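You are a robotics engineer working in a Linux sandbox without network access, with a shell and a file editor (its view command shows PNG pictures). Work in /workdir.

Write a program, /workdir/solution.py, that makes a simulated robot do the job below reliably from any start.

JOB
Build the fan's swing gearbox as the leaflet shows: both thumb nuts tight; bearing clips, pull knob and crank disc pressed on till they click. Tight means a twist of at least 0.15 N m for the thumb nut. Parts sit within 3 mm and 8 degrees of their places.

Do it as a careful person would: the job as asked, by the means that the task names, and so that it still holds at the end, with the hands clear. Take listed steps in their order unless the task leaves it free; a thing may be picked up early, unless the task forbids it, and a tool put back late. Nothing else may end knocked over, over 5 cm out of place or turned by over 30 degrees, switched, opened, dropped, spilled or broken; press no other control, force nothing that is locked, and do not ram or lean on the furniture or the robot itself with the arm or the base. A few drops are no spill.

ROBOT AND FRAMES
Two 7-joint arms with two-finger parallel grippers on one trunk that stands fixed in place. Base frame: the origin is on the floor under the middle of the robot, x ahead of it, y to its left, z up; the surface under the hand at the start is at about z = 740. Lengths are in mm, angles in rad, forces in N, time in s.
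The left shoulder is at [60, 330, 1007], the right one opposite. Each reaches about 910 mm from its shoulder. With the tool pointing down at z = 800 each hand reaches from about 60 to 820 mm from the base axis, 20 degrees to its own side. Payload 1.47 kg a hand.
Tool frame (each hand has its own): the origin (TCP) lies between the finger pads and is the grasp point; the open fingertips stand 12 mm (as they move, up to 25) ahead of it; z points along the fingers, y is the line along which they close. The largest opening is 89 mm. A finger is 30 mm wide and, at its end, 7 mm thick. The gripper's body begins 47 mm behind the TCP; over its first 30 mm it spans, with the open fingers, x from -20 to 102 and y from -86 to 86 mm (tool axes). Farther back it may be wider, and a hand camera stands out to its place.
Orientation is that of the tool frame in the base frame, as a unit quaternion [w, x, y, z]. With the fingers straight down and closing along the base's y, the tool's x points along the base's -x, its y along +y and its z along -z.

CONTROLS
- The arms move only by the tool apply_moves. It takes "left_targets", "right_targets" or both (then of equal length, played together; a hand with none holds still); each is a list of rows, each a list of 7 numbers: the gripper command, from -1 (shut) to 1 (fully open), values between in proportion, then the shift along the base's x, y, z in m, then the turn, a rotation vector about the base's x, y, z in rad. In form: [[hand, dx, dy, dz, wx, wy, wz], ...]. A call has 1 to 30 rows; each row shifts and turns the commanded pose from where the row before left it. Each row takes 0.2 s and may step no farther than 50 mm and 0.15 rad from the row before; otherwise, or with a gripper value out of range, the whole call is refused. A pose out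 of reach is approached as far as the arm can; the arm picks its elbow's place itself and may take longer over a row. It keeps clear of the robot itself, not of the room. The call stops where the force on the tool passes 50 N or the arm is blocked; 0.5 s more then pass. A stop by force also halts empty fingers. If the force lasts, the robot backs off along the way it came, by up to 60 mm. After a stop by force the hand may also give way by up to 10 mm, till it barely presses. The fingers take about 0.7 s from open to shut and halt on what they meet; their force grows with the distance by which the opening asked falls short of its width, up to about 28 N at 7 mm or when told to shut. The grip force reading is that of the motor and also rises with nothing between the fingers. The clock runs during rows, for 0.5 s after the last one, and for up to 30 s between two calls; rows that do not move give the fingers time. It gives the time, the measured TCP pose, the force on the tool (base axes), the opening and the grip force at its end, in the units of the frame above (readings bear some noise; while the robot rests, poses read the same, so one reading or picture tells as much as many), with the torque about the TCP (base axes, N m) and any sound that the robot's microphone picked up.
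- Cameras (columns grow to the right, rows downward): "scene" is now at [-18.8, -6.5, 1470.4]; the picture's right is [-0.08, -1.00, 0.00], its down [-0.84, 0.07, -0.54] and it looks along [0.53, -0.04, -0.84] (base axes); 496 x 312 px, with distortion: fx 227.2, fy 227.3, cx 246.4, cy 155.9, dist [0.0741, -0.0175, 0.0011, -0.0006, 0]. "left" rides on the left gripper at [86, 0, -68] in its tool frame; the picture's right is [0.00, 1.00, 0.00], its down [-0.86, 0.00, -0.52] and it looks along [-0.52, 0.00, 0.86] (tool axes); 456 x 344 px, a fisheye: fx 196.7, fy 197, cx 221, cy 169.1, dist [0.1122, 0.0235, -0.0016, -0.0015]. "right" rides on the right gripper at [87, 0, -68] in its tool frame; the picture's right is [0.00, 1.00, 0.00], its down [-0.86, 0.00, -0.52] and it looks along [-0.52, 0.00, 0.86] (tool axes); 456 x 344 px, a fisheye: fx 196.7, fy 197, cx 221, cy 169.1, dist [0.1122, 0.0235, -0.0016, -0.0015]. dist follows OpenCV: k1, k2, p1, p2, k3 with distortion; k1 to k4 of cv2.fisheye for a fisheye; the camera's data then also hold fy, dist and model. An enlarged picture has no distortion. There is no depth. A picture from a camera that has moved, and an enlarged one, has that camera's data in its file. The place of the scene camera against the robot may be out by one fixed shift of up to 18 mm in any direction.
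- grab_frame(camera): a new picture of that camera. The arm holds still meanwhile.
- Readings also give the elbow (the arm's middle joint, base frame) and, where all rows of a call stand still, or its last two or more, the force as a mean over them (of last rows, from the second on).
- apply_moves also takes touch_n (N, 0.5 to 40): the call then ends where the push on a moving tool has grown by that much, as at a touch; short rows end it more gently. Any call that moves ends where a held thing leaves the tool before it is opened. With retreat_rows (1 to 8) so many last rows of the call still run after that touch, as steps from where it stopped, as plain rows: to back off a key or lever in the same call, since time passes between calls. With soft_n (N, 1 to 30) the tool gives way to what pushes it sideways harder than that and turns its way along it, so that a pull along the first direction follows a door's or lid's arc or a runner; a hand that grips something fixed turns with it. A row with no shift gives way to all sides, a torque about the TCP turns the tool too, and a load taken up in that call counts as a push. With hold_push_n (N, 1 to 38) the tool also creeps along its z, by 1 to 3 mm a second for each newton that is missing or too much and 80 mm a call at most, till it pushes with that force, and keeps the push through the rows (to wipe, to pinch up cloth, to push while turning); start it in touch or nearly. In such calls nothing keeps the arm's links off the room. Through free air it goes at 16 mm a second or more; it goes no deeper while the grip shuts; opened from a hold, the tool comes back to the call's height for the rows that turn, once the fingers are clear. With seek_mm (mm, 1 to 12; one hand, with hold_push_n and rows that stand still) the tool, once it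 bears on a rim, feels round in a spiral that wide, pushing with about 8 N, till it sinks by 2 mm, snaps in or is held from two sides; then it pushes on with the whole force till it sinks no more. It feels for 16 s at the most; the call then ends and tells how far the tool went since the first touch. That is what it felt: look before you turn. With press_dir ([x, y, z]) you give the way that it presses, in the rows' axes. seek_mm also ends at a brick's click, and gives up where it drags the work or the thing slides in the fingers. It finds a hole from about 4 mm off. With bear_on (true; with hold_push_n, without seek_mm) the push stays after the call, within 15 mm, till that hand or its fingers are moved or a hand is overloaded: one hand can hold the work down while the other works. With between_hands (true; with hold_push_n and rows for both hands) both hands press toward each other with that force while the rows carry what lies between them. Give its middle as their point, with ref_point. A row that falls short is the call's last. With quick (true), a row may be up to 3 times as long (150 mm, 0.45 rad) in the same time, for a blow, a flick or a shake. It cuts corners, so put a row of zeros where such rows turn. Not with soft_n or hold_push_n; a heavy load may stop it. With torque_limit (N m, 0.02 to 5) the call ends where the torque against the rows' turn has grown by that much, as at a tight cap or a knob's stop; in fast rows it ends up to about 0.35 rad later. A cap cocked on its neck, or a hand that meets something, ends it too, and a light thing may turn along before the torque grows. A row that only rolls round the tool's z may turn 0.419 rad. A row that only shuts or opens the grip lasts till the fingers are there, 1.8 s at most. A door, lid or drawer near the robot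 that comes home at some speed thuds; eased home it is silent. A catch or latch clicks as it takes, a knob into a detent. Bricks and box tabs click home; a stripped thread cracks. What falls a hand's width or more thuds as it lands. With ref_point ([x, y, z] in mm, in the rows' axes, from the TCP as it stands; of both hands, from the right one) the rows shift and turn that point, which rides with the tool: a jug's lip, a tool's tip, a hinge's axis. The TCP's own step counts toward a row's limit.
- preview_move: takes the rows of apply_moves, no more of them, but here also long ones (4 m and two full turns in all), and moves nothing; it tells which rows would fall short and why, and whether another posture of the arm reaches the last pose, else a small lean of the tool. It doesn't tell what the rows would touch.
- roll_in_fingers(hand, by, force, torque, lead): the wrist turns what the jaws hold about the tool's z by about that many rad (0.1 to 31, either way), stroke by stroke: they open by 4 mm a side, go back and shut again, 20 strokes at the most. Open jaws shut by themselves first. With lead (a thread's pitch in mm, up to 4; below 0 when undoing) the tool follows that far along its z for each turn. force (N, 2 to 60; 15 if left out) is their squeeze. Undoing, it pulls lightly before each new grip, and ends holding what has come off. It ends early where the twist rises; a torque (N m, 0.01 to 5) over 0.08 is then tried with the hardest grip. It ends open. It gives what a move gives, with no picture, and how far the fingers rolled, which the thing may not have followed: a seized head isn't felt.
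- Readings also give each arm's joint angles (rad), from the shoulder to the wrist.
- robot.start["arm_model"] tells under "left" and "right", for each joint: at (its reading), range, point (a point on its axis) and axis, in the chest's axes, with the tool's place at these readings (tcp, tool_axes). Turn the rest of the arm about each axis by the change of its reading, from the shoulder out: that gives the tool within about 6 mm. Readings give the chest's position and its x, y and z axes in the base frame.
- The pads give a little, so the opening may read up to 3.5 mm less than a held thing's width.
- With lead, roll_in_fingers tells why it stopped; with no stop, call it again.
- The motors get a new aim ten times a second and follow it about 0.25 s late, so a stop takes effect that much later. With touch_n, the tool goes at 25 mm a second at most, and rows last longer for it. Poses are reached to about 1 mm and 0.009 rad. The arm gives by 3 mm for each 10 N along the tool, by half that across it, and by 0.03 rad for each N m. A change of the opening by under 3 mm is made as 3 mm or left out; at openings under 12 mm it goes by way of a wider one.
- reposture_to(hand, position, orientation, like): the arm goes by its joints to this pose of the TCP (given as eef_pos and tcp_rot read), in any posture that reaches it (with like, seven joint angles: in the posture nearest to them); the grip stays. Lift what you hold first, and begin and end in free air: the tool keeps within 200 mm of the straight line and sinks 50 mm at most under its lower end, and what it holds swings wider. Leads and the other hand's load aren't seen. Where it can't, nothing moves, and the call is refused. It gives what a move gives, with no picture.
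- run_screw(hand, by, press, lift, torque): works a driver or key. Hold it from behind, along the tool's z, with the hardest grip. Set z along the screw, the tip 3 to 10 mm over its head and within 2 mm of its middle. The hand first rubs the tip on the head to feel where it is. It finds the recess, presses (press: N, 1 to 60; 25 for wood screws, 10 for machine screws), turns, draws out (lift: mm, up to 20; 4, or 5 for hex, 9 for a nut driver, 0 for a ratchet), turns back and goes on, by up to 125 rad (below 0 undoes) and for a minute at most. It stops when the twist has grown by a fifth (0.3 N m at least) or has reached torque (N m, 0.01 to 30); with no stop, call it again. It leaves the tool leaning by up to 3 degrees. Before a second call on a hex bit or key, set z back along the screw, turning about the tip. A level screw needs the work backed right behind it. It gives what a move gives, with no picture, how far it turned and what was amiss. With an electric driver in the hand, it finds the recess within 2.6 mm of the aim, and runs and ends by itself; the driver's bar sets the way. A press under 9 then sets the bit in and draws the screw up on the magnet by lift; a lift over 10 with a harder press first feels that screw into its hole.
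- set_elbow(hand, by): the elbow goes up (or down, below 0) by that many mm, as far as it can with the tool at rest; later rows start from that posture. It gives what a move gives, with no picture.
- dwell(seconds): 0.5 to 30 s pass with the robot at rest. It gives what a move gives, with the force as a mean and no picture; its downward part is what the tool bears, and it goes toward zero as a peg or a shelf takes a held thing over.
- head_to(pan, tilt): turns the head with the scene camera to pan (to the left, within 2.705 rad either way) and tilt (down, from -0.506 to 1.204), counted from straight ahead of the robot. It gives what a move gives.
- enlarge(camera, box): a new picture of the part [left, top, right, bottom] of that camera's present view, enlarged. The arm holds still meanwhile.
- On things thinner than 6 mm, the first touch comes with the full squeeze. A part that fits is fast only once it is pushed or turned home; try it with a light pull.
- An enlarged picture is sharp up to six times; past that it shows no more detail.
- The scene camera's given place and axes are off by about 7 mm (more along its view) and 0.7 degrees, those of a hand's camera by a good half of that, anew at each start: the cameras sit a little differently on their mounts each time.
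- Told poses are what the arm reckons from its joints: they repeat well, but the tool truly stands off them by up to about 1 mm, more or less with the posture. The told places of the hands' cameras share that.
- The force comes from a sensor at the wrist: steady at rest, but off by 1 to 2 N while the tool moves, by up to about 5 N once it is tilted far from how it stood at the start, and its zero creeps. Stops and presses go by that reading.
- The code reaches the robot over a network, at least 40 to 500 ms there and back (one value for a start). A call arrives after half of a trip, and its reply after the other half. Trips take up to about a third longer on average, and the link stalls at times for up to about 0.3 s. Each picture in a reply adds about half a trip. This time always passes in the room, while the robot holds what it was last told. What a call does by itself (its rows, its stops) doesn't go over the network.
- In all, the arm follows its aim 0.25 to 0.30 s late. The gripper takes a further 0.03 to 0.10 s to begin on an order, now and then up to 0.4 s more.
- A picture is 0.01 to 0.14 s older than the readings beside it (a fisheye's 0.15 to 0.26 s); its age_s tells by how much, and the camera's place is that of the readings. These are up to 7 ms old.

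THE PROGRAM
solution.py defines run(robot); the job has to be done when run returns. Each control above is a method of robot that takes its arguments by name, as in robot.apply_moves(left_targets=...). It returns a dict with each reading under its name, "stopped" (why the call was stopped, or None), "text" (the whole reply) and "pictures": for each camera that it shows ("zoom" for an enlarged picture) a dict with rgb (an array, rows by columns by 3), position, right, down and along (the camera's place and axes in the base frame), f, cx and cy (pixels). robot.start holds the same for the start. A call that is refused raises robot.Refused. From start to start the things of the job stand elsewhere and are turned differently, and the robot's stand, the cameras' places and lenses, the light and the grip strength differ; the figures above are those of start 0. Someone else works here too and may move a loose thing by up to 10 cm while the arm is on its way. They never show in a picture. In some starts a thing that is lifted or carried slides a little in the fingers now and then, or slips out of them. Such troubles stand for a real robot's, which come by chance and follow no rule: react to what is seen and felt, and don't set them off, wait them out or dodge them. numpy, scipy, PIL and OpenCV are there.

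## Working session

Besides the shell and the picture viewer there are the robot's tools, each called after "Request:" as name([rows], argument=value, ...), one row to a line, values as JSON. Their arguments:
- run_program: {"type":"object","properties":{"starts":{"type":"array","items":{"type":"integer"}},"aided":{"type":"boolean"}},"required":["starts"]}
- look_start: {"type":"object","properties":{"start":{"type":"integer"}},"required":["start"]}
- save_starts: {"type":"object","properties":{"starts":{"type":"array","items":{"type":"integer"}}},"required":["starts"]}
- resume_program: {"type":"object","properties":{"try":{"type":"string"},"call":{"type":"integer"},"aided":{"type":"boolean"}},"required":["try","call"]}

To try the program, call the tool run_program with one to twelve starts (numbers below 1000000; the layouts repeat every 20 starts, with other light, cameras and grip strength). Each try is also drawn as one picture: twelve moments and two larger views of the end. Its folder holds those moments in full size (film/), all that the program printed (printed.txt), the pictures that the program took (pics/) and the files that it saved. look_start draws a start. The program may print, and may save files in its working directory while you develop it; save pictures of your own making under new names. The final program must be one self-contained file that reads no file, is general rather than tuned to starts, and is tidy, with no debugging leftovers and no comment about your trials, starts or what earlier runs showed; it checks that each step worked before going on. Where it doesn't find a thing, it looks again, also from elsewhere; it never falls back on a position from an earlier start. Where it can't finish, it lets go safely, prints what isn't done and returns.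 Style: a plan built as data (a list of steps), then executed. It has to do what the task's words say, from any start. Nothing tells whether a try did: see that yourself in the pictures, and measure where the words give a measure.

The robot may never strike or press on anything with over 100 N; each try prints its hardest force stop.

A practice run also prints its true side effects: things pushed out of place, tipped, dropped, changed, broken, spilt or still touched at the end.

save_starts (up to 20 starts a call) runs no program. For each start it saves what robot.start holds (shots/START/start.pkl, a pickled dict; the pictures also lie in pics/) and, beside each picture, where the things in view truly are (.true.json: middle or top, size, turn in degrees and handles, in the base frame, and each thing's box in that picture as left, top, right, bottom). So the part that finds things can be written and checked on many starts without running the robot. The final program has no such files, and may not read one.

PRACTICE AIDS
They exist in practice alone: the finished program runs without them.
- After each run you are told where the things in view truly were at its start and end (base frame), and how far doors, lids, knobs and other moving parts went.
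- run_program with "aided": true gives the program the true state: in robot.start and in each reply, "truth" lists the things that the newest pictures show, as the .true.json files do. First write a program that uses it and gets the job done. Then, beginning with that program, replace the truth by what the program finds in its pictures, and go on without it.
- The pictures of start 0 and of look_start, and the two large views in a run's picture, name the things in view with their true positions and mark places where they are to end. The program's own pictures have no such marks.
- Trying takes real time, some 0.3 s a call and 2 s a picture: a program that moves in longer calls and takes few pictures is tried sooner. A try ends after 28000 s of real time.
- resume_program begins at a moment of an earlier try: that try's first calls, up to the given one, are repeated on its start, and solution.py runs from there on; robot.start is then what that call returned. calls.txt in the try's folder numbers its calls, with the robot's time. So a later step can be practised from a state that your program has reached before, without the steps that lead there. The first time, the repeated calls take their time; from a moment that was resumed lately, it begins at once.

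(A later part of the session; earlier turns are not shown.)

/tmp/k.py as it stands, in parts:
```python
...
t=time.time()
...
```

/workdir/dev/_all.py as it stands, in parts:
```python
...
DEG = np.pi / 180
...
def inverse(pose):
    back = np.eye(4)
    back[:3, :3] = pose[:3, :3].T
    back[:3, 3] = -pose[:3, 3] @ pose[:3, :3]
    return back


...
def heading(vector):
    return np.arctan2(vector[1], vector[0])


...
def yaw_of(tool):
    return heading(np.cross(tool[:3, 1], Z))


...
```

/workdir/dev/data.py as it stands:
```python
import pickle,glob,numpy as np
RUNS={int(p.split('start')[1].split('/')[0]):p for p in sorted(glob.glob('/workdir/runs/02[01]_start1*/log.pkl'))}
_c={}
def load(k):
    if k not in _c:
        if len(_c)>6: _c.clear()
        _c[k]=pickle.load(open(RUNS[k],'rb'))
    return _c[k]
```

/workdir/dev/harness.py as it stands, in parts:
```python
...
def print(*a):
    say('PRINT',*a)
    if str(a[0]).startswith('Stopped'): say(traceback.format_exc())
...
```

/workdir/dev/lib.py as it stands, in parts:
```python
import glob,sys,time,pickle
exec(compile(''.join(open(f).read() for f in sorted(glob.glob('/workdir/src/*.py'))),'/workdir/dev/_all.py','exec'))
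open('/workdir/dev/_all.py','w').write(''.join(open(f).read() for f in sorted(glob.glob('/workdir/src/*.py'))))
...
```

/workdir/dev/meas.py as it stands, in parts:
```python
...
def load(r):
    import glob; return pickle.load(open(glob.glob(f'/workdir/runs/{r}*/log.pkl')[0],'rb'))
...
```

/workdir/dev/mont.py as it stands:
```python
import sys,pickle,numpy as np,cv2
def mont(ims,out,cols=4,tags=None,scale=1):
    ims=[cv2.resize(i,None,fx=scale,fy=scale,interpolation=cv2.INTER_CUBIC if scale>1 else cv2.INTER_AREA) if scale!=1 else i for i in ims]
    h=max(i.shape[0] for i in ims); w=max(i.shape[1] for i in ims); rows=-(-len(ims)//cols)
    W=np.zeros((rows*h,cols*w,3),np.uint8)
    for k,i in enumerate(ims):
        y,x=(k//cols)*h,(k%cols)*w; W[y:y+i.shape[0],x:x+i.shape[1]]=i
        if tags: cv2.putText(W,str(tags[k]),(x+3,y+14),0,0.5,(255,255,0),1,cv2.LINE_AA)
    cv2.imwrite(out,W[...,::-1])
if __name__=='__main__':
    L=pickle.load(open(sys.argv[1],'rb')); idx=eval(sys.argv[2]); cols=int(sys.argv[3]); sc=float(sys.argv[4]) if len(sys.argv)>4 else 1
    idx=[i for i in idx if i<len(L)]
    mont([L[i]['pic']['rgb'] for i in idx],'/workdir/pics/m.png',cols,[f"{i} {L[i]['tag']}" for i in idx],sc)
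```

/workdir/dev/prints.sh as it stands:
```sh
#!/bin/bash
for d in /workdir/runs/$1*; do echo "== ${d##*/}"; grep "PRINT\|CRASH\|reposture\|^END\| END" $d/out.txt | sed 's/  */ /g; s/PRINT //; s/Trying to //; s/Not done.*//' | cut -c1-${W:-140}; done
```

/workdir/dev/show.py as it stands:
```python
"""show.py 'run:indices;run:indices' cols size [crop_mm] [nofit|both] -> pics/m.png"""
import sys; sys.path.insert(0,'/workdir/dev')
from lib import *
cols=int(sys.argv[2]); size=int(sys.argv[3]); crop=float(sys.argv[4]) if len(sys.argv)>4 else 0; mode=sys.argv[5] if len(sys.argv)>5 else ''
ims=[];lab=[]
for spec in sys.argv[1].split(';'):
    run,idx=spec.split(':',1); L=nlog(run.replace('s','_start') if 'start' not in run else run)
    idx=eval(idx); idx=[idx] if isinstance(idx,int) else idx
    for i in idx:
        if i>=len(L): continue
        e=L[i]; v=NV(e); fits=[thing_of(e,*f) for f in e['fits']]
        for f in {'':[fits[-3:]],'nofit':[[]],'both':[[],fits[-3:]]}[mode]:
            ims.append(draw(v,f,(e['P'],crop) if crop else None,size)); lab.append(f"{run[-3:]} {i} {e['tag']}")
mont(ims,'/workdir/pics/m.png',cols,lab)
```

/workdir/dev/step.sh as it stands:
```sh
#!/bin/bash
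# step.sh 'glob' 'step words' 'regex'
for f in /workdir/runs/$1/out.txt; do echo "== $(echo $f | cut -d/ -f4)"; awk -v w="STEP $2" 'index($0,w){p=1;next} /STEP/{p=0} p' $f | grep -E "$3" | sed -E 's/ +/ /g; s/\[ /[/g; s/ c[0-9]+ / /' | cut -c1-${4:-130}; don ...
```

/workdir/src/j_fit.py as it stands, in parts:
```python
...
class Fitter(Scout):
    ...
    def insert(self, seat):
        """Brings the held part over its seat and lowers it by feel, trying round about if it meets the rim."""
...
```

Request:
run_program(starts=[272,273,274,275,276,277,278,279,292,294,297,299], aided=true)

```text
start 272: the program ran to its end; ended at 1876 s after 957 calls; force stops 0; side effects: none; picture: runs/039_start272/film.png
truly, at the start (base frame, mm): steel worm middle [346.0, 89.0, 753.0], turned 3.0 degrees; long steel axle middle [612.0, 309.0, 775.0], turned -90.0 degrees; long steel axle middle [612.0, 265.0, 775.0], turned -90.0 degrees; white worm wheel middle [661.0, 300.0, 756.0], turned -168.0 degrees; yellow double gear middle [452.0, 384.0, 760.0], turned -89.0 degrees; gear spacer middle [361.0, 301.0, 756.0], turned 72.0 degrees; large red gear middle [402.0, -95.0, 757.0], turned -90.0 degrees; clutch sleeve middle [350.0, -177.0, 752.0], turned -17.0 degrees; gear cover middle [616.0, -151.0, 761.0], turned 16.0 degrees; bearing clip middle [409.0, -42.0, 752.0], turned 166.0 degrees; bearing clip middle [445.0, 149.0, 752.0], turned 88.0 degrees; thumb nut middle [536.0, -283.0, 754.0], turned 22.0 degrees; thumb nut middle [449.0, 25.0, 754.0], turned -106.0 degrees; pull knob middle [599.0, 52.0, 758.0], turned -32.0 degrees; crank disc middle [427.0, -209.0, 757.0], turned 78.0 degrees; blue work board middle [502.0, 50.0, 750.0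], turned -90.0 degrees
truly, at the end (base frame, mm): steel worm middle [536.0, 100.0, 762.0], turned 90.0 degrees; long steel axle middle [536.0, 28.0, 777.0], turned 149.0 degrees; long steel axle middle [536.0, 78.0, 777.0], turned -131.0 degrees; white worm wheel middle [536.0, 78.0, 766.0], turned 151.0 degrees; yellow double gear middle [536.0, 55.0, 770.0], turned 48.0 degrees; gear spacer middle [536.0, 28.0, 766.0], turned -112.0 degrees; large red gear middle [536.0, 28.0, 779.0], turned -138.0 degrees; clutch sleeve middle [536.0, 78.0, 779.0], turned 118.0 degrees; gear cover middle [536.0, 54.0, 776.0], turned 90.0 degrees; bearing clip middle [517.0, 100.0, 768.0], turned 89.0 degrees; bearing clip middle [555.0, 100.0, 768.0], turned -91.0 degrees; thumb nut middle [536.0, -18.0, 795.0], turned 42.0 degrees; thumb nut middle [536.0, 124.0, 795.0], turned 108.0 degrees; pull knob middle [536.0, 79.0, 804.0], turned 57.0 degrees; crank disc middle [536.0, 28.0, 798.0], turned -90.0 degrees; purple plug middle [593.0, 541.0, 746.0], turned 90.0 degrees

start 273: the program ran to its end; ended at 2369 s after 1042 calls; force stops 0; side effects: none; picture: runs/039_start273/film.png
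truly, at the start (base frame, mm): steel worm middle [577.0, 382.0, 753.0], turned 52.0 degrees; long steel axle middle [662.0, 259.0, 775.0], turned -90.0 degrees; long steel axle middle [662.0, 215.0, 775.0], turned -90.0 degrees; white worm wheel middle [448.0, 356.0, 756.0], turned -95.0 degrees; yellow double gear middle [517.0, -7.0, 760.0], turned 123.0 degrees; gear spacer middle [383.0, 191.0, 756.0], turned 114.0 degrees; large red gear middle [452.0, -145.0, 757.0], turned -90.0 degrees; clutch sleeve middle [694.0, -27.0, 752.0], turned -36.0 degrees; gear cover middle [577.0, -304.0, 761.0], turned 47.0 degrees; bearing clip middle [651.0, 344.0, 752.0], turned 74.0 degrees; bearing clip middle [600.0, 116.0, 752.0], turned -116.0 degrees; thumb nut middle [466.0, 75.0, 754.0], turned 65.0 degrees; thumb nut middle [726.0, -232.0, 754.0], turned -137.0 degrees; pull knob middle [354.0, -106.0, 755.0], turned 164.0 degrees; crank disc middle [505.0, -174.0, 757.0], turned -67.0 degrees; blue work board middle [552.0, 0.0, 750.0], turned -90.0 degrees
truly, at the end (base frame, mm): steel worm middle [588.0, 46.0, 762.0], turned -91.0 degrees; long steel axle middle [587.0, -26.0, 777.0], turned -154.0 degrees; long steel axle middle [588.0, 25.0, 777.0], turned 93.0 degrees; white worm wheel middle [588.0, 25.0, 766.0], turned 127.0 degrees; yellow double gear middle [588.0, 0.0, 770.0], turned 30.0 degrees; gear spacer middle [588.0, -26.0, 766.0], turned -51.0 degrees; large red gear middle [587.0, -26.0, 779.0], turned 110.0 degrees; clutch sleeve middle [588.0, 25.0, 779.0], turned 47.0 degrees; gear cover middle [588.0, -1.0, 776.0], turned -91.0 degrees; bearing clip middle [570.0, 46.0, 768.0], turned 89.0 degrees; bearing clip middle [608.0, 45.0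, 768.0], turned 89.0 degrees; thumb nut middle [589.0, 70.0, 795.0], turned 43.0 degrees; thumb nut middle [586.0, -72.0, 795.0], turned 87.0 degrees; pull knob middle [588.0, 25.0, 804.0], turned -87.0 degrees; crank disc middle [587.0, -26.0, 798.0], turned -92.0 degrees; white plug middle [643.0, 575.0, 746.0], turned 90.0 degrees

start 274: the program ran to its end; ended at 2087 s after 1046 calls; force stops 0; side effects: none; picture: runs/039_start274/film.png
truly, at the start (base frame, mm): steel worm middle [360.0, -4.0, 753.0], turned 109.0 degrees; long steel axle middle [612.0, 259.0, 775.0], turned -90.0 degrees; long steel axle middle [612.0, 215.0, 775.0], turned -90.0 degrees; white worm wheel middle [456.0, 80.0, 756.0], turned -60.0 degrees; yellow double gear middle [441.0, -28.0, 760.0], turned 180.0 degrees; gear spacer middle [636.0, 22.0, 756.0], turned 69.0 degrees; large red gear middle [402.0, -145.0, 757.0], turned -90.0 degrees; clutch sleeve middle [454.0, -313.0, 752.0], turned 36.0 degrees; gear cover middle [603.0, -147.0, 761.0], turned 168.0 degrees; bearing clip middle [313.0, 231.0, 746.0], turned -47.0 degrees; bearing clip middle [449.0, 150.0, 752.0], turned -23.0 degrees; thumb nut middle [336.0, -186.0, 754.0], turned 118.0 degrees; thumb nut middle [353.0, 78.0, 754.0], turned 71.0 degrees; pull knob middle [469.0, -183.0, 758.0], turned -100.0 degrees; crank disc middle [377.0, -337.0, 757.0], turned -8.0 degrees; blue work board middle [502.0, 0.0, 750.0], turned -90.0 degrees
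truly, at the end (base frame, mm): steel worm middle [536.0, 46.0, 762.0], turned 89.0 degrees; long steel axle middle [535.0, -27.0, 777.0], turned -151.0 degrees; long steel axle middle [536.0, 24.0, 777.0], turned -80.0 degrees; white worm wheel middle [536.0, 24.0, 766.0], turned -151.0 degrees; yellow double gear middle [536.0, 1.0, 770.0], turned 44.0 degrees; gear spacer middle [535.0, -27.0, 766.0], turned 67.0 degrees; large red gear middle [535.0, -27.0, 779.0], turned -6.0 degrees; clutch sleeve middle [536.0, 24.0, 779.0], turned -179.0 degrees; gear cover middle [535.0, -2.0, 776.0], turned -92.0 degrees; bearing clip middle [518.0, 46.0, 768.0], turned -92.0 degrees; bearing clip middle [556.0, 45.0, 768.0], turned -92.0 degrees; thumb nut middle [534.0, -72.0, 795.0], turned -171.0 degrees; thumb nut middle [538.0, 70.0, 795.0], turned -14.0 degrees; pull knob middle [536.0, 24.0, 804.0], turned -21.0 degrees; crank disc middle [535.0, -27.0, 798.0], turned -91.0 degrees; white plug middle [593.0, 575.0, 746.0], turned 90.0 degrees

start 275: the program ran to its end; ended at 2271 s after 1063 calls; force stops 0; side effects: none; picture: runs/039_start275/film.png
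truly, at the start (base frame, mm): steel worm middle [417.0, 92.0, 753.0], turned -71.0 degrees; long steel axle middle [562.0, 259.0, 775.0], turned -90.0 degrees; short brass axle middle [562.0, 171.0, 765.0], turned -90.0 degrees; long steel axle middle [562.0, 215.0, 775.0], turned -90.0 degrees; white worm wheel middle [616.0, 170.0, 756.0], turned 177.0 degrees; yellow double gear middle [450.0, 176.0, 760.0], turned -153.0 degrees; gear spacer middle [624.0, 52.0, 756.0], turned 122.0 degrees; large red gear middle [352.0, -145.0, 757.0], turned -90.0 degrees; gear cover middle [488.0, -323.0, 761.0], turned 58.0 degrees; bearing clip middle [499.0, 401.0, 746.0], turned 175.0 degrees; bearing clip middle [617.0, 122.0, 752.0], turned 43.0 degrees; thumb nut middle [513.0, -195.0, 754.0], turned -20.0 degrees; thumb nut middle [597.0, -256.0, 754.0], turned 125.0 degrees; pull knob middle [310.0, -349.0, 758.0], turned -3.0 degrees; crank disc middle [575.0, -97.0, 757.0], turned 82.0 degrees; blue work board middle [452.0, 0.0, 750.0], turned -90.0 degrees
truly, at the end (base frame, mm): steel worm middle [487.0, 49.0, 762.0], turned 88.0 degrees; long steel axle middle [485.0, -23.0, 777.0], turned 133.0 degrees; white worm wheel middle [486.0, 28.0, 766.0], turned -35.0 degrees; yellow double gear middle [486.0, 4.0, 770.0], turned 106.0 degrees; large red gear middle [485.0, -23.0, 779.0], turned 104.0 degrees; gear cover middle [485.0, 3.0, 776.0], turned -92.0 degrees; bearing clip middle [468.0, 50.0, 768.0], turned 88.0 degrees; thumb nut middle [487.0, 74.0, 795.0], turned -2.0 degrees; thumb nut middle [484.0, -68.0, 795.0], turned -112.0 degrees; pull knob middle [486.0, 28.0, 804.0], turned -57.0 degrees; crank disc middle [485.0, -23.0, 798.0],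 turned -92.0 degrees; white plug middle [543.0, 575.0, 746.0], turned 90.0 degrees; red plug middle [543.0, 533.0, 746.0], turned 90.0 degrees; purple plug middle [543.0, 491.0, 746.0], turned 90.0 degrees; white lead middle [662.0, 575.0, 743.0]; red lead middle [662.0, 533.0, 743.0]

start 276: the program ran to its end; ended at 2094 s after 929 calls; force stops 0; side effects: none; picture: runs/039_start276/film.png
truly, at the start (base frame, mm): steel worm middle [658.0, -31.0, 753.0], turned -107.0 degrees; long steel axle middle [612.0, 309.0, 775.0], turned -90.0 degrees; long steel axle middle [612.0, 265.0, 775.0], turned -90.0 degrees; white worm wheel middle [490.0, 421.0, 756.0], turned -40.0 degrees; yellow double gear middle [356.0, 261.0, 760.0], turned -30.0 degrees; gear spacer middle [392.0, 89.0, 756.0], turned 102.0 degrees; large red gear middle [402.0, -95.0, 757.0], turned -90.0 degrees; clutch sleeve middle [459.0, -337.0, 752.0], turned 125.0 degrees; gear cover middle [556.0, -142.0, 761.0], turned 88.0 degrees; bearing clip middle [690.0, 248.0, 744.0], turned -64.0 degrees; bearing clip middle [466.0, 298.0, 752.0], turned 17.0 degrees; thumb nut middle [450.0, 87.0, 754.0], turned 151.0 degrees; thumb nut middle [665.0, -154.0, 754.0], turned 146.0 degrees; pull knob middle [309.0, -105.0, 750.0], turned 148.0 degrees; crank disc middle [321.0, -290.0, 755.0], turned -48.0 degrees; blue work board middle [502.0, 50.0, 750.0], turned -90.0 degrees
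truly, at the end (base frame, mm): steel worm middle [538.0, 96.0, 762.0], turned 89.0 degrees; long steel axle middle [536.0, 24.0, 777.0], turned 44.0 degrees; white worm wheel middle [538.0, 75.0, 766.0], turned 21.0 degrees; yellow double gear middle [537.0, 51.0, 770.0], turned -151.0 degrees; gear spacer middle [536.0, 24.0, 766.0], turned -73.0 degrees; large red gear middle [536.0, 24.0, 779.0], turned -174.0 degrees; clutch sleeve middle [538.0, 75.0, 779.0], turned 171.0 degrees; gear cover middle [537.0, 49.0, 776.0], turned -92.0 degrees; bearing clip middle [557.0, 96.0, 768.0], turned -91.0 degrees; thumb nut middle [539.0, 121.0, 795.0], turned 102.0 degrees; thumb nut middle [535.0, -21.0, 795.0], turned 178.0 degrees; pull knob middle [538.0, 75.0, 804.0], turned -87.0 degrees; crank disc middle [536.0, 24.0, 798.0], turned -92.0 degrees; purple plug middle [593.0, 541.0, 746.0], turned 90.0 degrees; red plug middle [593.0, 583.0, 746.0], turned 90.0 degrees; white plug middle [593.0, 625.0, 746.0], turned 90.0 degrees

start 277: the program ran to its end; ended at 2588 s after 1078 calls; force stops 0; side effects: none; picture: runs/039_start277/film.png
truly, at the start (base frame, mm): steel worm middle [380.0, 36.0, 753.0], turned -112.0 degrees; long steel axle middle [612.0, 159.0, 775.0], turned -90.0 degrees; long steel axle middle [612.0, 115.0, 775.0], turned -90.0 degrees; white worm wheel middle [481.0, 203.0, 756.0], turned -105.0 degrees; yellow double gear middle [444.0, -123.0, 760.0], turned 30.0 degrees; gear spacer middle [311.0, 95.0, 746.0], turned -87.0 degrees; large red gear middle [402.0, -245.0, 757.0], turned -90.0 degrees; clutch sleeve middle [510.0, -277.0, 752.0], turned 170.0 degrees; gear cover middle [622.0, -298.0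, 761.0], turned -18.0 degrees; bearing clip middle [574.0, 218.0, 752.0], turned -52.0 degrees; bearing clip middle [411.0, 203.0, 752.0], turned -109.0 degrees; thumb nut middle [366.0, -437.0, 754.0], turned -4.0 degrees; thumb nut middle [560.0, -207.0, 754.0], turned 12.0 degrees; pull knob middle [695.0, -207.0, 750.0], turned -30.0 degrees; crank disc middle [633.0, -196.0, 757.0], turned 118.0 degrees; blue work board middle [502.0, -100.0, 750.0], turned -90.0 degrees
truly, at the end (base frame, mm): steel worm middle [534.0, -54.0, 762.0], turned 88.0 degrees; long steel axle middle [532.0, -126.0, 777.0], turned 133.0 degrees; white worm wheel middle [534.0, -75.0, 766.0], turned 28.0 degrees; yellow double gear middle [533.0, -99.0, 770.0], turned 163.0 degrees; gear spacer middle [532.0, -126.0, 766.0], turned -159.0 degrees; large red gear middle [532.0, -126.0, 779.0], turned 64.0 degrees; clutch sleeve middle [534.0, -75.0, 779.0], turned -145.0 degrees; gear cover middle [532.0, -101.0, 776.0], turned -92.0 degrees; bearing clip middle [554.0, -55.0, 768.0], turned -92.0 degrees; bearing clip middle [516.0, -54.0, 768.0], turned -92.0 degrees; thumb nut middle [530.0, -172.0, 795.0], turned -114.0 degrees; thumb nut middle [536.0, -30.0, 795.0], turned -75.0 degrees; pull knob middle [534.0, -75.0, 804.0], turned -13.0 degrees; crank disc middle [532.0, -126.0, 798.0], turned -82.0 degrees; white plug middle [593.0, 475.0, 746.0], turned 90.0 degrees; red plug middle [593.0, 433.0, 746.0], turned 90.0 degrees

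start 278: the program ran to its end; ended at 2059 s after 981 calls; force stops 0; side effects: none; picture: runs/039_start278/film.png
truly, at the start (base frame, mm): steel worm middle [637.0, 303.0, 753.0], turned 13.0 degrees; long steel axle middle [612.0, 259.0, 775.0], turned -90.0 degrees; short brass axle middle [612.0, 171.0, 765.0], turned -90.0 degrees; long steel axle middle [612.0, 215.0, 775.0], turned -90.0 degrees; white worm wheel middle [407.0, 350.0, 756.0], turned -67.0 degrees; yellow double gear middle [620.0, 26.0, 760.0], turned -68.0 degrees; gear spacer middle [334.0, 280.0, 756.0], turned -59.0 degrees; large red gear middle [402.0, -145.0, 757.0], turned -90.0 degrees; clutch sleeve middle [662.0, -274.0, 752.0], turned -39.0 degrees; gear cover middle [425.0, 3.0, 761.0], turned -109.0 degrees; bearing clip middle [528.0, 343.0, 752.0], turned -88.0 degrees; bearing clip middle [315.0, 243.0, 744.0], turned 33.0 degrees; thumb nut middle [637.0, -239.0, 754.0], turned 89.0 degrees; thumb nut middle [313.0, -236.0, 746.0], turned 45.0 degrees; pull knob middle [572.0, -275.0, 758.0], turned 1.0 degrees; crank disc middle [444.0, -356.0, 757.0], turned 164.0 degrees
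truly, at the end (base frame, mm): steel worm middle [539.0, 47.0, 762.0], turned 89.0 degrees; long steel axle middle [538.0, -25.0, 777.0], turned 115.0 degrees; white worm wheel middle [539.0, 26.0, 766.0], turned 30.0 degrees; yellow double gear middle [539.0, 2.0, 770.0], turned 113.0 degrees; gear spacer middle [538.0, -25.0, 766.0], turned -112.0 degrees; large red gear middle [539.0, -25.0, 779.0], turned 69.0 degrees; clutch sleeve middle [539.0, 26.0, 779.0], turned 138.0 degrees; gear cover middle [539.0, 0.0, 776.0], turned 89.0 degrees; bearing clip middle [558.0, 46.0, 768.0], turned 89.0 degrees; bearing clip middle [520.0, 47.0, 768.0], turned 90.0 degrees; thumb nut middle [540.0, 71.0, 795.0], turned 109.0 degrees; thumb nut middle [538.0, -71.0, 795.0], turned 118.0 degrees; pull knob middle [539.0, 26.0, 804.0], turned -49.0 degrees; crank disc middle [538.0, -25.0, 798.0], turned -91.0 degrees; white plug middle [593.0, 575.0, 746.0], turned 90.0 degrees; red plug middle [593.0, 533.0, 746.0], turned 90.0 degrees

start 279: the program ran to its end; ended at 2208 s after 1032 calls; force stops 0; side effects: none; picture: runs/039_start279/film.png
truly, at the start (base frame, mm): steel worm middle [507.0, 22.0, 753.0], turned 110.0 degrees; long steel axle middle [712.0, 259.0, 775.0], turned -90.0 degrees; long steel axle middle [712.0, 215.0, 775.0], turned -90.0 degrees; white worm wheel middle [499.0, 350.0, 756.0], turned -164.0 degrees; yellow double gear middle [452.0, 116.0, 760.0], turned 65.0 degrees; gear spacer middle [582.0, 193.0, 756.0], turned 173.0 degrees; large red gear middle [502.0, -145.0, 757.0], turned -90.0 degrees; clutch sleeve middle [453.0, -327.0, 752.0], turned -115.0 degrees; gear cover middle [765.0, -69.0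, 761.0], turned -100.0 degrees; bearing clip middle [646.0, 338.0, 752.0], turned -116.0 degrees; bearing clip middle [510.0, -37.0, 752.0], turned -49.0 degrees; thumb nut middle [413.0, -23.0, 746.0], turned 104.0 degrees; thumb nut middle [414.0, -208.0, 746.0], turned 7.0 degrees; pull knob middle [549.0, -234.0, 758.0], turned 0.0 degrees; crank disc middle [637.0, -154.0, 757.0], turned -44.0 degrees; blue work board middle [602.0, 0.0, 750.0], turned -90.0 degrees
truly, at the end (base frame, mm): steel worm middle [638.0, 46.0, 762.0], turned -91.0 degrees; long steel axle middle [638.0, -25.0, 777.0], turned 81.0 degrees; white worm wheel middle [639.0, 26.0, 766.0], turned -80.0 degrees; yellow double gear middle [638.0, 2.0, 770.0], turned 141.0 degrees; gear spacer middle [638.0, -25.0, 766.0], turned -99.0 degrees; large red gear middle [638.0, -25.0, 779.0], turned 133.0 degrees; clutch sleeve middle [639.0, 25.0, 779.0], turned -121.0 degrees; gear cover middle [639.0, 0.0, 776.0], turned -91.0 degrees; bearing clip middle [620.0, 47.0, 768.0], turned -91.0 degrees; bearing clip middle [658.0, 46.0, 768.0], turned -90.0 degrees; thumb nut middle [639.0, 71.0, 795.0], turned 2.0 degrees; thumb nut middle [637.0, -71.0, 795.0], turned 80.0 degrees; pull knob middle [639.0, 26.0, 804.0], turned -87.0 degrees; crank disc middle [638.0, -25.0, 798.0], turned -89.0 degrees; white plug middle [693.0, 575.0, 746.0], turned 90.0 degrees; red plug middle [693.0, 533.0, 746.0], turned 90.0 degrees

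start 292: the program ran to its end; ended at 2064 s after 1053 calls; force stops 0; side effects: none; picture: runs/039_start292/film.png
truly, at the start (base frame, mm): steel worm middle [346.0, 89.0, 753.0], turned 3.0 degrees; long steel axle middle [612.0, 309.0, 775.0], turned -90.0 degrees; long steel axle middle [612.0, 265.0, 775.0], turned -90.0 degrees; white worm wheel middle [661.0, 300.0, 756.0], turned -168.0 degrees; yellow double gear middle [452.0, 384.0, 760.0], turned -89.0 degrees; gear spacer middle [361.0, 301.0, 756.0], turned 72.0 degrees; large red gear middle [402.0, -95.0, 757.0], turned -90.0 degrees; clutch sleeve middle [350.0, -177.0, 752.0], turned -17.0 degrees; gear cover middle [616.0, -151.0, 761.0], turned 16.0 degrees; bearing clip middle [409.0, -42.0, 752.0], turned 166.0 degrees; bearing clip middle [445.0, 149.0, 752.0], turned 88.0 degrees; thumb nut middle [536.0, -283.0, 754.0], turned 22.0 degrees; thumb nut middle [449.0, 25.0, 754.0], turned -106.0 degrees; pull knob middle [599.0, 52.0, 758.0], turned -32.0 degrees; crank disc middle [427.0, -209.0, 757.0], turned 78.0 degrees; blue work board middle [502.0, 50.0, 750.0], turned -90.0 degrees
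truly, at the end (base frame, mm): steel worm middle [537.0, 99.0, 762.0], turned 89.0 degrees; long steel axle middle [536.0, 27.0, 777.0], turned 74.0 degrees; white worm wheel middle [537.0, 78.0, 766.0], turned 164.0 degrees; yellow double gear middle [537.0, 53.0, 770.0], turned -121.0 degrees; gear spacer middle [536.0, 27.0, 766.0], turned -66.0 degrees; large red gear middle [536.0, 27.0, 779.0], turned 20.0 degrees; clutch sleeve middle [537.0, 78.0, 779.0], turned -34.0 degrees; gear cover middle [537.0, 53.0, 776.0], turned 90.0 degrees; bearing clip middle [518.0, 99.0, 768.0], turned 89.0 degrees; bearing clip middle [556.0, 99.0, 768.0], turned 89.0 degrees; thumb nut middle [536.0, -19.0, 795.0], turned 36.0 degrees; thumb nut middle [537.0, 123.0, 795.0], turned -42.0 degrees; pull knob middle [537.0, 78.0, 804.0], turned 177.0 degrees; crank disc middle [536.0, 27.0, 798.0], turned -89.0 degrees; purple plug middle [593.0, 541.0, 746.0], turned 90.0 degrees; red plug middle [593.0, 583.0, 746.0], turned 90.0 degrees

start 294: the program ran to its end; ended at 2143 s after 972 calls; force stops 0; side effects: none; picture: runs/039_start294/film.png
truly, at the start (base frame, mm): steel worm middle [360.0, -4.0, 753.0], turned 109.0 degrees; long steel axle middle [612.0, 259.0, 775.0], turned -90.0 degrees; short brass axle middle [612.0, 171.0, 765.0], turned -90.0 degrees; long steel axle middle [612.0, 215.0, 775.0], turned -90.0 degrees; white worm wheel middle [456.0, 80.0, 756.0], turned -60.0 degrees; yellow double gear middle [441.0, -28.0, 760.0], turned 180.0 degrees; gear spacer middle [636.0, 22.0, 756.0], turned 69.0 degrees; large red gear middle [402.0, -145.0, 757.0], turned -90.0 degrees; clutch sleeve middle [454.0, -313.0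, 752.0], turned 36.0 degrees; gear cover middle [603.0, -147.0, 761.0], turned 168.0 degrees; bearing clip middle [313.0, 231.0, 746.0], turned -47.0 degrees; bearing clip middle [449.0, 150.0, 752.0], turned -23.0 degrees; thumb nut middle [336.0, -186.0, 754.0], turned 118.0 degrees; thumb nut middle [353.0, 78.0, 754.0], turned 71.0 degrees; pull knob middle [469.0, -183.0, 758.0], turned -100.0 degrees; crank disc middle [377.0, -337.0, 757.0], turned -8.0 degrees
truly, at the end (base frame, mm): steel worm middle [536.0, 44.0, 762.0], turned -90.0 degrees; long steel axle middle [535.0, -28.0, 777.0], turned -90.0 degrees; white worm wheel middle [536.0, 23.0, 766.0], turned -65.0 degrees; yellow double gear middle [536.0, -1.0, 770.0], turned -48.0 degrees; large red gear middle [535.0, -28.0, 779.0], turned 131.0 degrees; clutch sleeve middle [536.0, 23.0, 779.0], turned 26.0 degrees; gear cover middle [536.0, -2.0, 776.0], turned -90.0 degrees; bearing clip middle [517.0, 44.0, 768.0], turned 90.0 degrees; bearing clip middle [555.0, 44.0, 768.0], turned 90.0 degrees; thumb nut middle [535.0, -74.0, 795.0], turned 154.0 degrees; thumb nut middle [536.0, 68.0, 795.0], turned 61.0 degrees; pull knob middle [536.0, 23.0, 804.0], turned -18.0 degrees; crank disc middle [535.0, -28.0, 798.0], turned -90.0 degrees; white plug middle [593.0, 575.0, 746.0], turned 90.0 degrees; red plug middle [593.0, 533.0, 746.0], turned 90.0 degrees; purple plug middle [593.0, 491.0, 746.0], turned 90.0 degrees

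start 297: the program ran to its end; ended at 2050 s after 1019 calls; force stops 0; side effects: none; picture: runs/039_start297/film.png
truly, at the start (base frame, mm): steel worm middle [380.0, 36.0, 753.0], turned -112.0 degrees; long steel axle middle [612.0, 159.0, 775.0], turned -90.0 degrees; short brass axle middle [612.0, 71.0, 765.0], turned -90.0 degrees; long steel axle middle [612.0, 115.0, 775.0], turned -90.0 degrees; white worm wheel middle [481.0, 203.0, 756.0], turned -105.0 degrees; yellow double gear middle [444.0, -123.0, 760.0], turned 30.0 degrees; gear spacer middle [311.0, 95.0, 746.0], turned -87.0 degrees; large red gear middle [402.0, -245.0, 757.0], turned -90.0 degrees; clutch sleeve middle [510.0, -277.0, 752.0], turned 170.0 degrees; gear cover middle [622.0, -298.0, 761.0], turned -18.0 degrees; bearing clip middle [574.0, 218.0, 752.0], turned -52.0 degrees; bearing clip middle [411.0, 203.0, 752.0], turned -109.0 degrees; thumb nut middle [366.0, -437.0, 754.0], turned -4.0 degrees; thumb nut middle [560.0, -207.0, 754.0], turned 12.0 degrees; pull knob middle [695.0, -207.0, 750.0], turned -30.0 degrees; crank disc middle [633.0, -196.0, 757.0], turned 118.0 degrees
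truly, at the end (base frame, mm): steel worm middle [536.0, -55.0, 762.0], turned 88.0 degrees; long steel axle middle [532.0, -126.0, 777.0], turned 67.0 degrees; white worm wheel middle [534.0, -75.0, 766.0], turned 27.0 degrees; yellow double gear middle [534.0, -99.0, 770.0], turned 111.0 degrees; gear spacer middle [532.0, -126.0, 766.0], turned -160.0 degrees; large red gear middle [532.0, -126.0, 779.0], turned 148.0 degrees; clutch sleeve middle [534.0, -75.0, 779.0], turned -99.0 degrees; gear cover middle [533.0, -101.0, 776.0], turned 88.0 degrees; bearing clip middle [554.0, -55.0, 768.0], turned -92.0 degrees; bearing clip middle [516.0, -53.0, 768.0], turned -92.0 degrees; thumb nut middle [530.0, -172.0, 795.0], turned 99.0 degrees; thumb nut middle [536.0, -30.0, 795.0], turned 145.0 degrees; pull knob middle [534.0, -75.0, 804.0], turned -14.0 degrees; crank disc middle [532.0, -126.0, 798.0], turned -93.0 degrees; white plug middle [593.0, 475.0, 746.0], turned 90.0 degrees; red plug middle [593.0, 433.0, 746.0], turned 90.0 degrees

start 299: the program ran to its end; ended at 2396 s after 1179 calls; force stops 0; side effects: none; picture: runs/039_start299/film.png
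truly, at the start (base frame, mm): steel worm middle [507.0, 22.0, 753.0], turned 110.0 degrees; long steel axle middle [712.0, 259.0, 775.0], turned -90.0 degrees; long steel axle middle [712.0, 215.0, 775.0], turned -90.0 degrees; white worm wheel middle [499.0, 350.0, 756.0], turned -164.0 degrees; yellow double gear middle [452.0, 116.0, 760.0], turned 65.0 degrees; gear spacer middle [582.0, 193.0, 756.0], turned 173.0 degrees; large red gear middle [502.0, -145.0, 757.0], turned -90.0 degrees; clutch sleeve middle [453.0, -327.0, 752.0], turned -115.0 degrees; gear cover middle [765.0, -69.0, 761.0], turned -100.0 degrees; bearing clip middle [646.0, 338.0, 752.0], turned -116.0 degrees; bearing clip middle [510.0, -37.0, 752.0], turned -49.0 degrees; thumb nut middle [413.0, -23.0, 746.0], turned 104.0 degrees; thumb nut middle [414.0, -208.0, 746.0], turned 7.0 degrees; pull knob middle [549.0, -234.0, 758.0], turned 0.0 degrees; crank disc middle [637.0, -154.0, 757.0], turned -44.0 degrees; blue work board middle [602.0, 0.0, 750.0], turned -90.0 degrees
truly, at the end (base frame, mm): steel worm middle [635.0, 45.0, 762.0], turned 89.0 degrees; long steel axle middle [633.0, -27.0, 777.0], turned 94.0 degrees; long steel axle middle [634.0, 24.0, 777.0], turned 89.0 degrees; white worm wheel middle [635.0, 24.0, 766.0], turned 59.0 degrees; yellow double gear middle [634.0, 0.0, 770.0], turned 108.0 degrees; gear spacer middle [633.0, -27.0, 766.0], turned -19.0 degrees; large red gear middle [633.0, -27.0, 779.0], turned 17.0 degrees; clutch sleeve middle [635.0, 24.0, 779.0], turned 118.0 degrees; gear cover middle [634.0, -1.0, 776.0], turned -91.0 degrees; bearing clip middle [616.0, 45.0, 768.0], turned 89.0 degrees; bearing clip middle [654.0, 45.0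, 768.0], turned 88.0 degrees; thumb nut middle [636.0, 70.0, 795.0], turned 180.0 degrees; thumb nut middle [632.0, -72.0, 795.0], turned 149.0 degrees; pull knob middle [634.0, 24.0, 804.0], turned -65.0 degrees; crank disc middle [633.0, -27.0, 798.0], turned -92.0 degrees; white plug middle [693.0, 575.0, 746.0], turned 90.0 degrees
```

```bash
cd /workdir && dev/prints.sh 039 | cut -c1-170; dev/step.sh '039*277' 'crank' '.' 190
```

```text
== 039_start272
 387 c182 v63 lay the worm in its bearings: the steel worm is not where it was.
1876 c957 v246 END real 4059 cpu 258
== 039_start273
2369 c1042 v247 END real 4942 cpu 280
== 039_start274
2087 c1046 v253 END real 4687 cpu 286
== 039_start275
2271 c1063 v247 END real 5084 cpu 261
== 039_start276
 498 c206 v72 put on the first bearing clip: the bearing clip is not where it was.
2094 c929 v240 END real 4344 cpu 263
== 039_start277
1493 c675 v188 put on the first thumb nut: the thumb nut slipped from the fingers.
1627 c729 v199 put on the first thumb nut: the thumb nut slipped from the fingers.
2588 c1078 v264 END real 5042 cpu 310
== 039_start278
 455 c202 v70 reposture_to left aim [ 380. 280. 1060.] yaw 6 tilt -0 is [ 379.2 280.5 1060.4] yaw 6 tilt -0 [-2.26 0.65 2.62 2.26 -0.32 1.47
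2059 c981 v241 END real 4392 cpu 252
== 039_start279
1009 c506 v143 put on the double gear: the yellow double gear slipped from the fingers.
2208 c1032 v247 END real 4836 cpu 261
== 039_start292
 815 c448 v136 put on the double gear: the yellow double gear is not where it was.
 848 c468 v142 put on the double gear: the yellow double gear slipped from the fingers.
2064 c1053 v264 END real 4559 cpu 292
== 039_start294
2143 c972 v247 END real 4581 cpu 273
== 039_start297
 613 c301 v89 reposture_to left aim [ 380. 280. 1060.] yaw -17 tilt -0 is [474.3 172.9 849.7] yaw -17 tilt -0 [-2.66 -0.09 3.03 2.31 -0.01 0
2050 c1019 v243 END real 4632 cpu 264
== 039_start299
1155 c582 v180 put on the worm wheel: the white worm wheel is not where it was.
2395 c1179 v293 END real 5149 cpu 332
== 039_start277
```

```bash
cd /workdir && dev/step.sh '039*277' 'put on the crank' '.' 190; tail -22 runs/039_start277/out.txt | cut -c1-190; grep -h "MEASURE crank" runs/03[2-9]*/out.txt | sed 's/.*ang \([0-9.]*\).*/\1/' | sort -n | tr '\n' ' '
```

```text
== 039_start277
2477 v253 grasp crank disc 1.58 right w32 o46 pitch -0 tip [0. 0. 2.9] tool [632.8 -194.8 775.4] yaw 119 tilt -0 1.0s
2488 v254 track glance crank disc at [632.6 -195.4 756.9] lean 0 yaw -241.3 err [-0.4 0.6 -0.1] ev [0.75 0.82 235.1 ] moved [-0.14 -0.57 0. ]
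2495 v254 feel free tips [93.2 102.7 21.4] miss [-0.3 -0.1 -0.8] F [0.5 0.4 1.4]
2495 v255 track glance crank disc at [633.1 -195.8 756.9] lean 0 yaw -241.3 err [0.1 0.2 -0.1] ev [0.69 0.77 226.41] moved [0.48 -0.4 0. ]
2498 v255 feel free tips [93.6 103.8 4.2] miss [0.2 -0.1 -0.1] F [0.7 0.5 1.7]
2500 v255 opening 32.1 asked 25 N 21.7
2504 v256 load [0. -0.1 0. ] pitch 0.0 [0.6 0.6 149.04] err [-0.4 -0.6 -0.3]
2504 v256 goal [531.6 -124.7 817.2] yaw -92 tilt -0 lean 0 0.0s
2514 v257 track glance gearbox at [532.2 -100.1 782.9] lean 0 yaw -91.6 err [-1.8 1. 0.5] ev [0.66 0.83 837.25] moved [0.04 -0.38 -0.03]
2518 v258 load [-0.3 0.1 -0.3] pitch 0.1 [0.48 0.62 144.03] err [-0.8 0.4 -0.3]
2526 v258 feel free part [25.6 0. 68.9] low 59.9 miss [0.1 -0.1 -1. ] F [0.5 0.2 1.4]
2526 v259 track glance gearbox at [532.2 -100.3 782.9] lean 0 yaw -91.4 err [-1.8 0.7 0.4] ev [0.61 0.64 955.59] moved [-0.07 -0.26 -0.05]
2526 v260 load [-0.3 0. -0.3] pitch 0.1 [0.51 0.45 143.85] err [-0.4 0.2 -0.8]
2534 v260 feel TOUCH part [24.9 0.6 51.4] low 42.4 miss [0.7 0.5 3. ] F [0.3 0.2 2. ]
2544 v262 track measure gearbox at [532.2 -100.1 783. ] lean 0 yaw -91.6 err [-1.7 1. 0.5] ev [0.6 0.81 1140.7 ] moved [0.01 0.01 0.05]
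2544 v262 track measure gearbox at [532.3 -100.2 783. ] lean 0 yaw -91.6 err [-1.7 0.8 0.5] ev [0.57 0.76 1498.18] moved [0.08 -0.14 0.03]
2544 v262 MEASURE crank disc True miss [0.3 0.6 0.4] ang 2.2 ev [0.65 0.44 424.47] err [-0.8 0.3 -0.6]
2514 c1042 v257   track glance gearbox at [ 532.2 -100.1  782.9] lean 0 yaw -91.6 err [-1.8  1.   0.5] ev [  0.66   0.83 837.25] moved [ 0.04 -0.38 -0.03]
2518 c1044 v258   load [-0.3  0.1 -0.3] pitch 0.1 [  0.48   0.62 144.03] err [-0.8  0.4 -0.3]
2526 c1048 v258   feel free part [25.6  0.  68.9] low 59.9 miss [ 0.1 -0.1 -1. ] F [0.5 0.2 1.4]
2526 c1049 v259   track glance gearbox at [ 532.2 -100.3  782.9] lean 0 yaw -91.4 err [-1.8  0.7  0.4] ev [  0.61   0.64 955.59] moved [-0.07 -0.26 -0.05]
2526 c1050 v260   load [-0.3  0.  -0.3] pitch 0.1 [  0.51   0.45 143.85] err [-0.4  0.2 -0.8]
2534 c1052 v260   feel TOUCH part [24.9  0.6 51.4] low 42.4 miss [0.7 0.5 3. ] F [0.3 0.2 2. ]
2544 c1059 v262   track measure gearbox at [ 532.2 -100.1  783. ] lean 0 yaw -91.6 err [-1.7  1.   0.5] ev [   0.6     0.81 1140.7 ] moved [0.01 0.01 0.05]
2544 c1059 v262   track measure gearbox at [ 532.3 -100.2  783. ] lean 0 yaw -91.6 err [-1.7  0.8  0.5] ev [   0.57    0.76 1498.18] moved [ 0.08 -0.14  0.03]
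2544 c1059 v262  MEASURE crank disc True miss [0.3 0.6 0.4] ang 2.2 ev [  0.65   0.44 424.47] err [-0.8  0.3 -0.6]
2544 c1059 v262 STEP press the crank disc home real 4972 cpu 307
2552 c1062 v263   track glance gearbox at [ 532.1 -100.1  782.9] lean 0 yaw -91.6 err [-1.9  0.9  0.5] ev [   0.64    0.8  1020.96] moved [-0.11 -0.05 -0.03]
2557 c1064 v264   track glance gearbox at [ 532.1 -100.2  782.9] lean 0 yaw -91.4 err [-1.9  0.8  0.4] ev [   0.65    0.7  1167.4 ] moved [ 0.   -0.1  -0.05]
2563 c1066 v264   feel free tips [25.5 -0.1 55.7] miss [-0.1 -0.1 -0.1] F [0.5 0.3 1.4]
2564 c1067 v264   feel TOUCH tips [25.4  0.2 52.2] miss [ 0.2 -0.   4.4] F [0.5 0.4 2.3]
2566 c1068 v264   force [-1.1 -0.4  7.1] tips [25.3  0.6 52.1]
2568 c1069 v264   force [-2.4 -0.4 11.5] tips [25.3  0.8 52. ]
2569 c1070 v264   force [-4.2 -1.4 18.2] tips [25.3  0.9 51.8]
2571 c1071 v264   force [-6.1 -2.7 25.1] tips [25.2  1.2 51.7]
2573 c1072 v264 HEARD heard: snap
2573 c1072 v264   force [-8.3 -3.7 30.7] tips [25.2  0.2 50.9]
2575 c1073 v264 STOPPED apply_moves stopped in row 5 (right hand): the held thing left the tool; the commanded pose is now the measured one
2588 c1078 v264 END real 5042 cpu 310
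0.6 0.8 1.0 1.0 1.0 1.3 1.4 1.5 1.5 1.6 1.6 1.6 1.7 1.7 1.8 1.8 1.9 1.9 2.1 2.2 2.2 2.2 2.3 2.4 
```

```bash
cd /workdir && python3 - <<'E'
import sys; sys.path.insert(0,'/workdir/dev')
from lib import *
for p in sorted(glob.glob('/workdir/runs/03[69]*/log.pkl')):
    L=pickle.load(open(p,'rb')); e=L[-1]
    if 'crank disc' not in [n for n,_ in e['fitted']]: continue
    g=e['fits'][-1][1]
    turns=[[t.get('turn',t.get('turn_deg')) for t in x['truth'] if 'crank' in t['name']] for x in L[-8:]]
    loc=inverse(g)@e['pose']
    F=[r.split('force')[1].strip() for r in open(p.replace('log.pkl','out.txt')) if ' force ' in r][-1]
    print(p[14:27],e['hand'][0],'case %.1f'%(heading(g[:3,0])/DEG),'tool yaw in case %.0f'%(yaw_of(loc)/DEG),[t[0] if t else None for t in turns],F)
print(L[-1]['truth'][0])
E
python3 dev/show.py '039s277:260,261,262,264' 4 340 70
```

```text
036_start220/ r case -91.0 tool yaw in case -0 [None, None, None, None, None, None, None, None] [-4.4 -4.7 23.7] tips [24.9  1.2 51.6]
036_start221/ l case -92.7 tool yaw in case -0 [None, None, None, None, None, None, None, None] [-5.5  4.1 21.8] tips [26.   0.5 52.1]
036_start223/ l case -92.2 tool yaw in case 0 [None, None, None, None, None, None, None, None] [-3.5  1.3 20.6] tips [25.7  1.4 51.3]
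036_start226/ l case -89.9 tool yaw in case -0 [None, None, None, None, None, None, None, None] [-2.3  1.9 19.6] tips [26.   1.7 51.2]
036_start227/ r case -91.1 tool yaw in case 0 [None, None, None, None, None, None, None, None] [-3.4 -2.4 18.3] tips [24.5  1.6 51. ]
036_start228/ r case -94.3 tool yaw in case 0 [None, None, None, None, None, None, None, None] [-1.3 -3.2 16.3] tips [24.9  2.1 51.6]
036_start231/ l case -91.4 tool yaw in case -0 [None, None, None, None, None, None, None, None] [-2.6  4.2 21. ] tips [25.2  1.9 51.9]
036_start233/ r case -89.4 tool yaw in case -0 [None, None, None, None, None, None, None, None] [-9.9 -4.9 21.5] tips [25.6 -0.8 52.2]
036_start236/ r case -90.0 tool yaw in case -0 [None, None, None, None, None, None, None, None] [-2.8 -3.2 19.3] tips [24.4  2.1 50.8]
036_start237/ r case -91.5 tool yaw in case 0 [None, None, None, None, None, None, None, None] [-3.  -2.8 20.2] tips [25.1  3.  51.7]
036_start238/ r case -91.4 tool yaw in case -0 [None, None, None, None, None, None, None, None] [-2.1 -3.2 18.9] tips [25.   2.6 51.6]
039_start272/ r case -89.9 tool yaw in case -0 [None, None, None, None, None, None, None, None] [-5.  -5.  21.2] tips [25.4  1.5 51.6]
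039_start273/ r case -91.2 tool yaw in case -0 [None, None, None, None, None, None, None, None] [-5.5 -5.7 27.3] tips [25.2  0.8 51.5]
039_start274/ r case -91.6 tool yaw in case -0 [None, None, None, None, None, None, None, None] [-2.3 -2.4 15.1] tips [25.4  1.8 51.4]
039_start275/ l case -91.7 tool yaw in case 0 [None, None, None, None, None, None, None, None] [-2.2  4.4 20.5] tips [25.7  2.2 51.6]
039_start276/ r case -91.8 tool yaw in case -0 [None, None, None, None, None, None, None, None] [-1.5 -2.3 17.3] tips [24.2  1.7 51.1]
039_start277/ r case -91.4 tool yaw in case -0 [None, None, None, None, None, None, None, None] [-8.3 -3.7 30.7] tips [25.2  0.2 50.9]
039_start278/ r case -90.9 tool yaw in case -0 [None, None, None, None, None, None, None, None] [-7.3 -4.5 22.5] tips [25.   0.6 51.4]
039_start279/ r case -91.4 tool yaw in case -0 [None, None, None, None, None, None, None, None] [-6.4 -3.  20.4] tips [24.8  1.1 51.9]
039_start292/ r case -90.4 tool yaw in case -0 [None, None, None, None, None, None, None, None] [-0.5 -2.4 18.3] tips [24.3  3.4 51.5]
039_start294/ r case -90.0 tool yaw in case -0 [None, None, None, None, None, None, None, None] [-5.6 -3.6 22.7] tips [25.5  0.6 51.6]
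039_start297/ r case -92.3 tool yaw in case -0 [None, None, None, None, None, None, None, None] [-4.9 -3.7 21.7] tips [25.4  2.4 51.2]
039_start299/ r case -91.2 tool yaw in case -0 [None, None, None, None, None, None, None, None] [-6.3 -3.  26.1] tips [24.9  1.1 51.5]
{'name': 'steel worm', 'centre': [635.0, 45.0, 762.0], 'size': [10.0, 47.0, 10.0], 'yaw': 89.0, 'tilt': 0, 'foot_top_z': [757.0, 767.0]}
```

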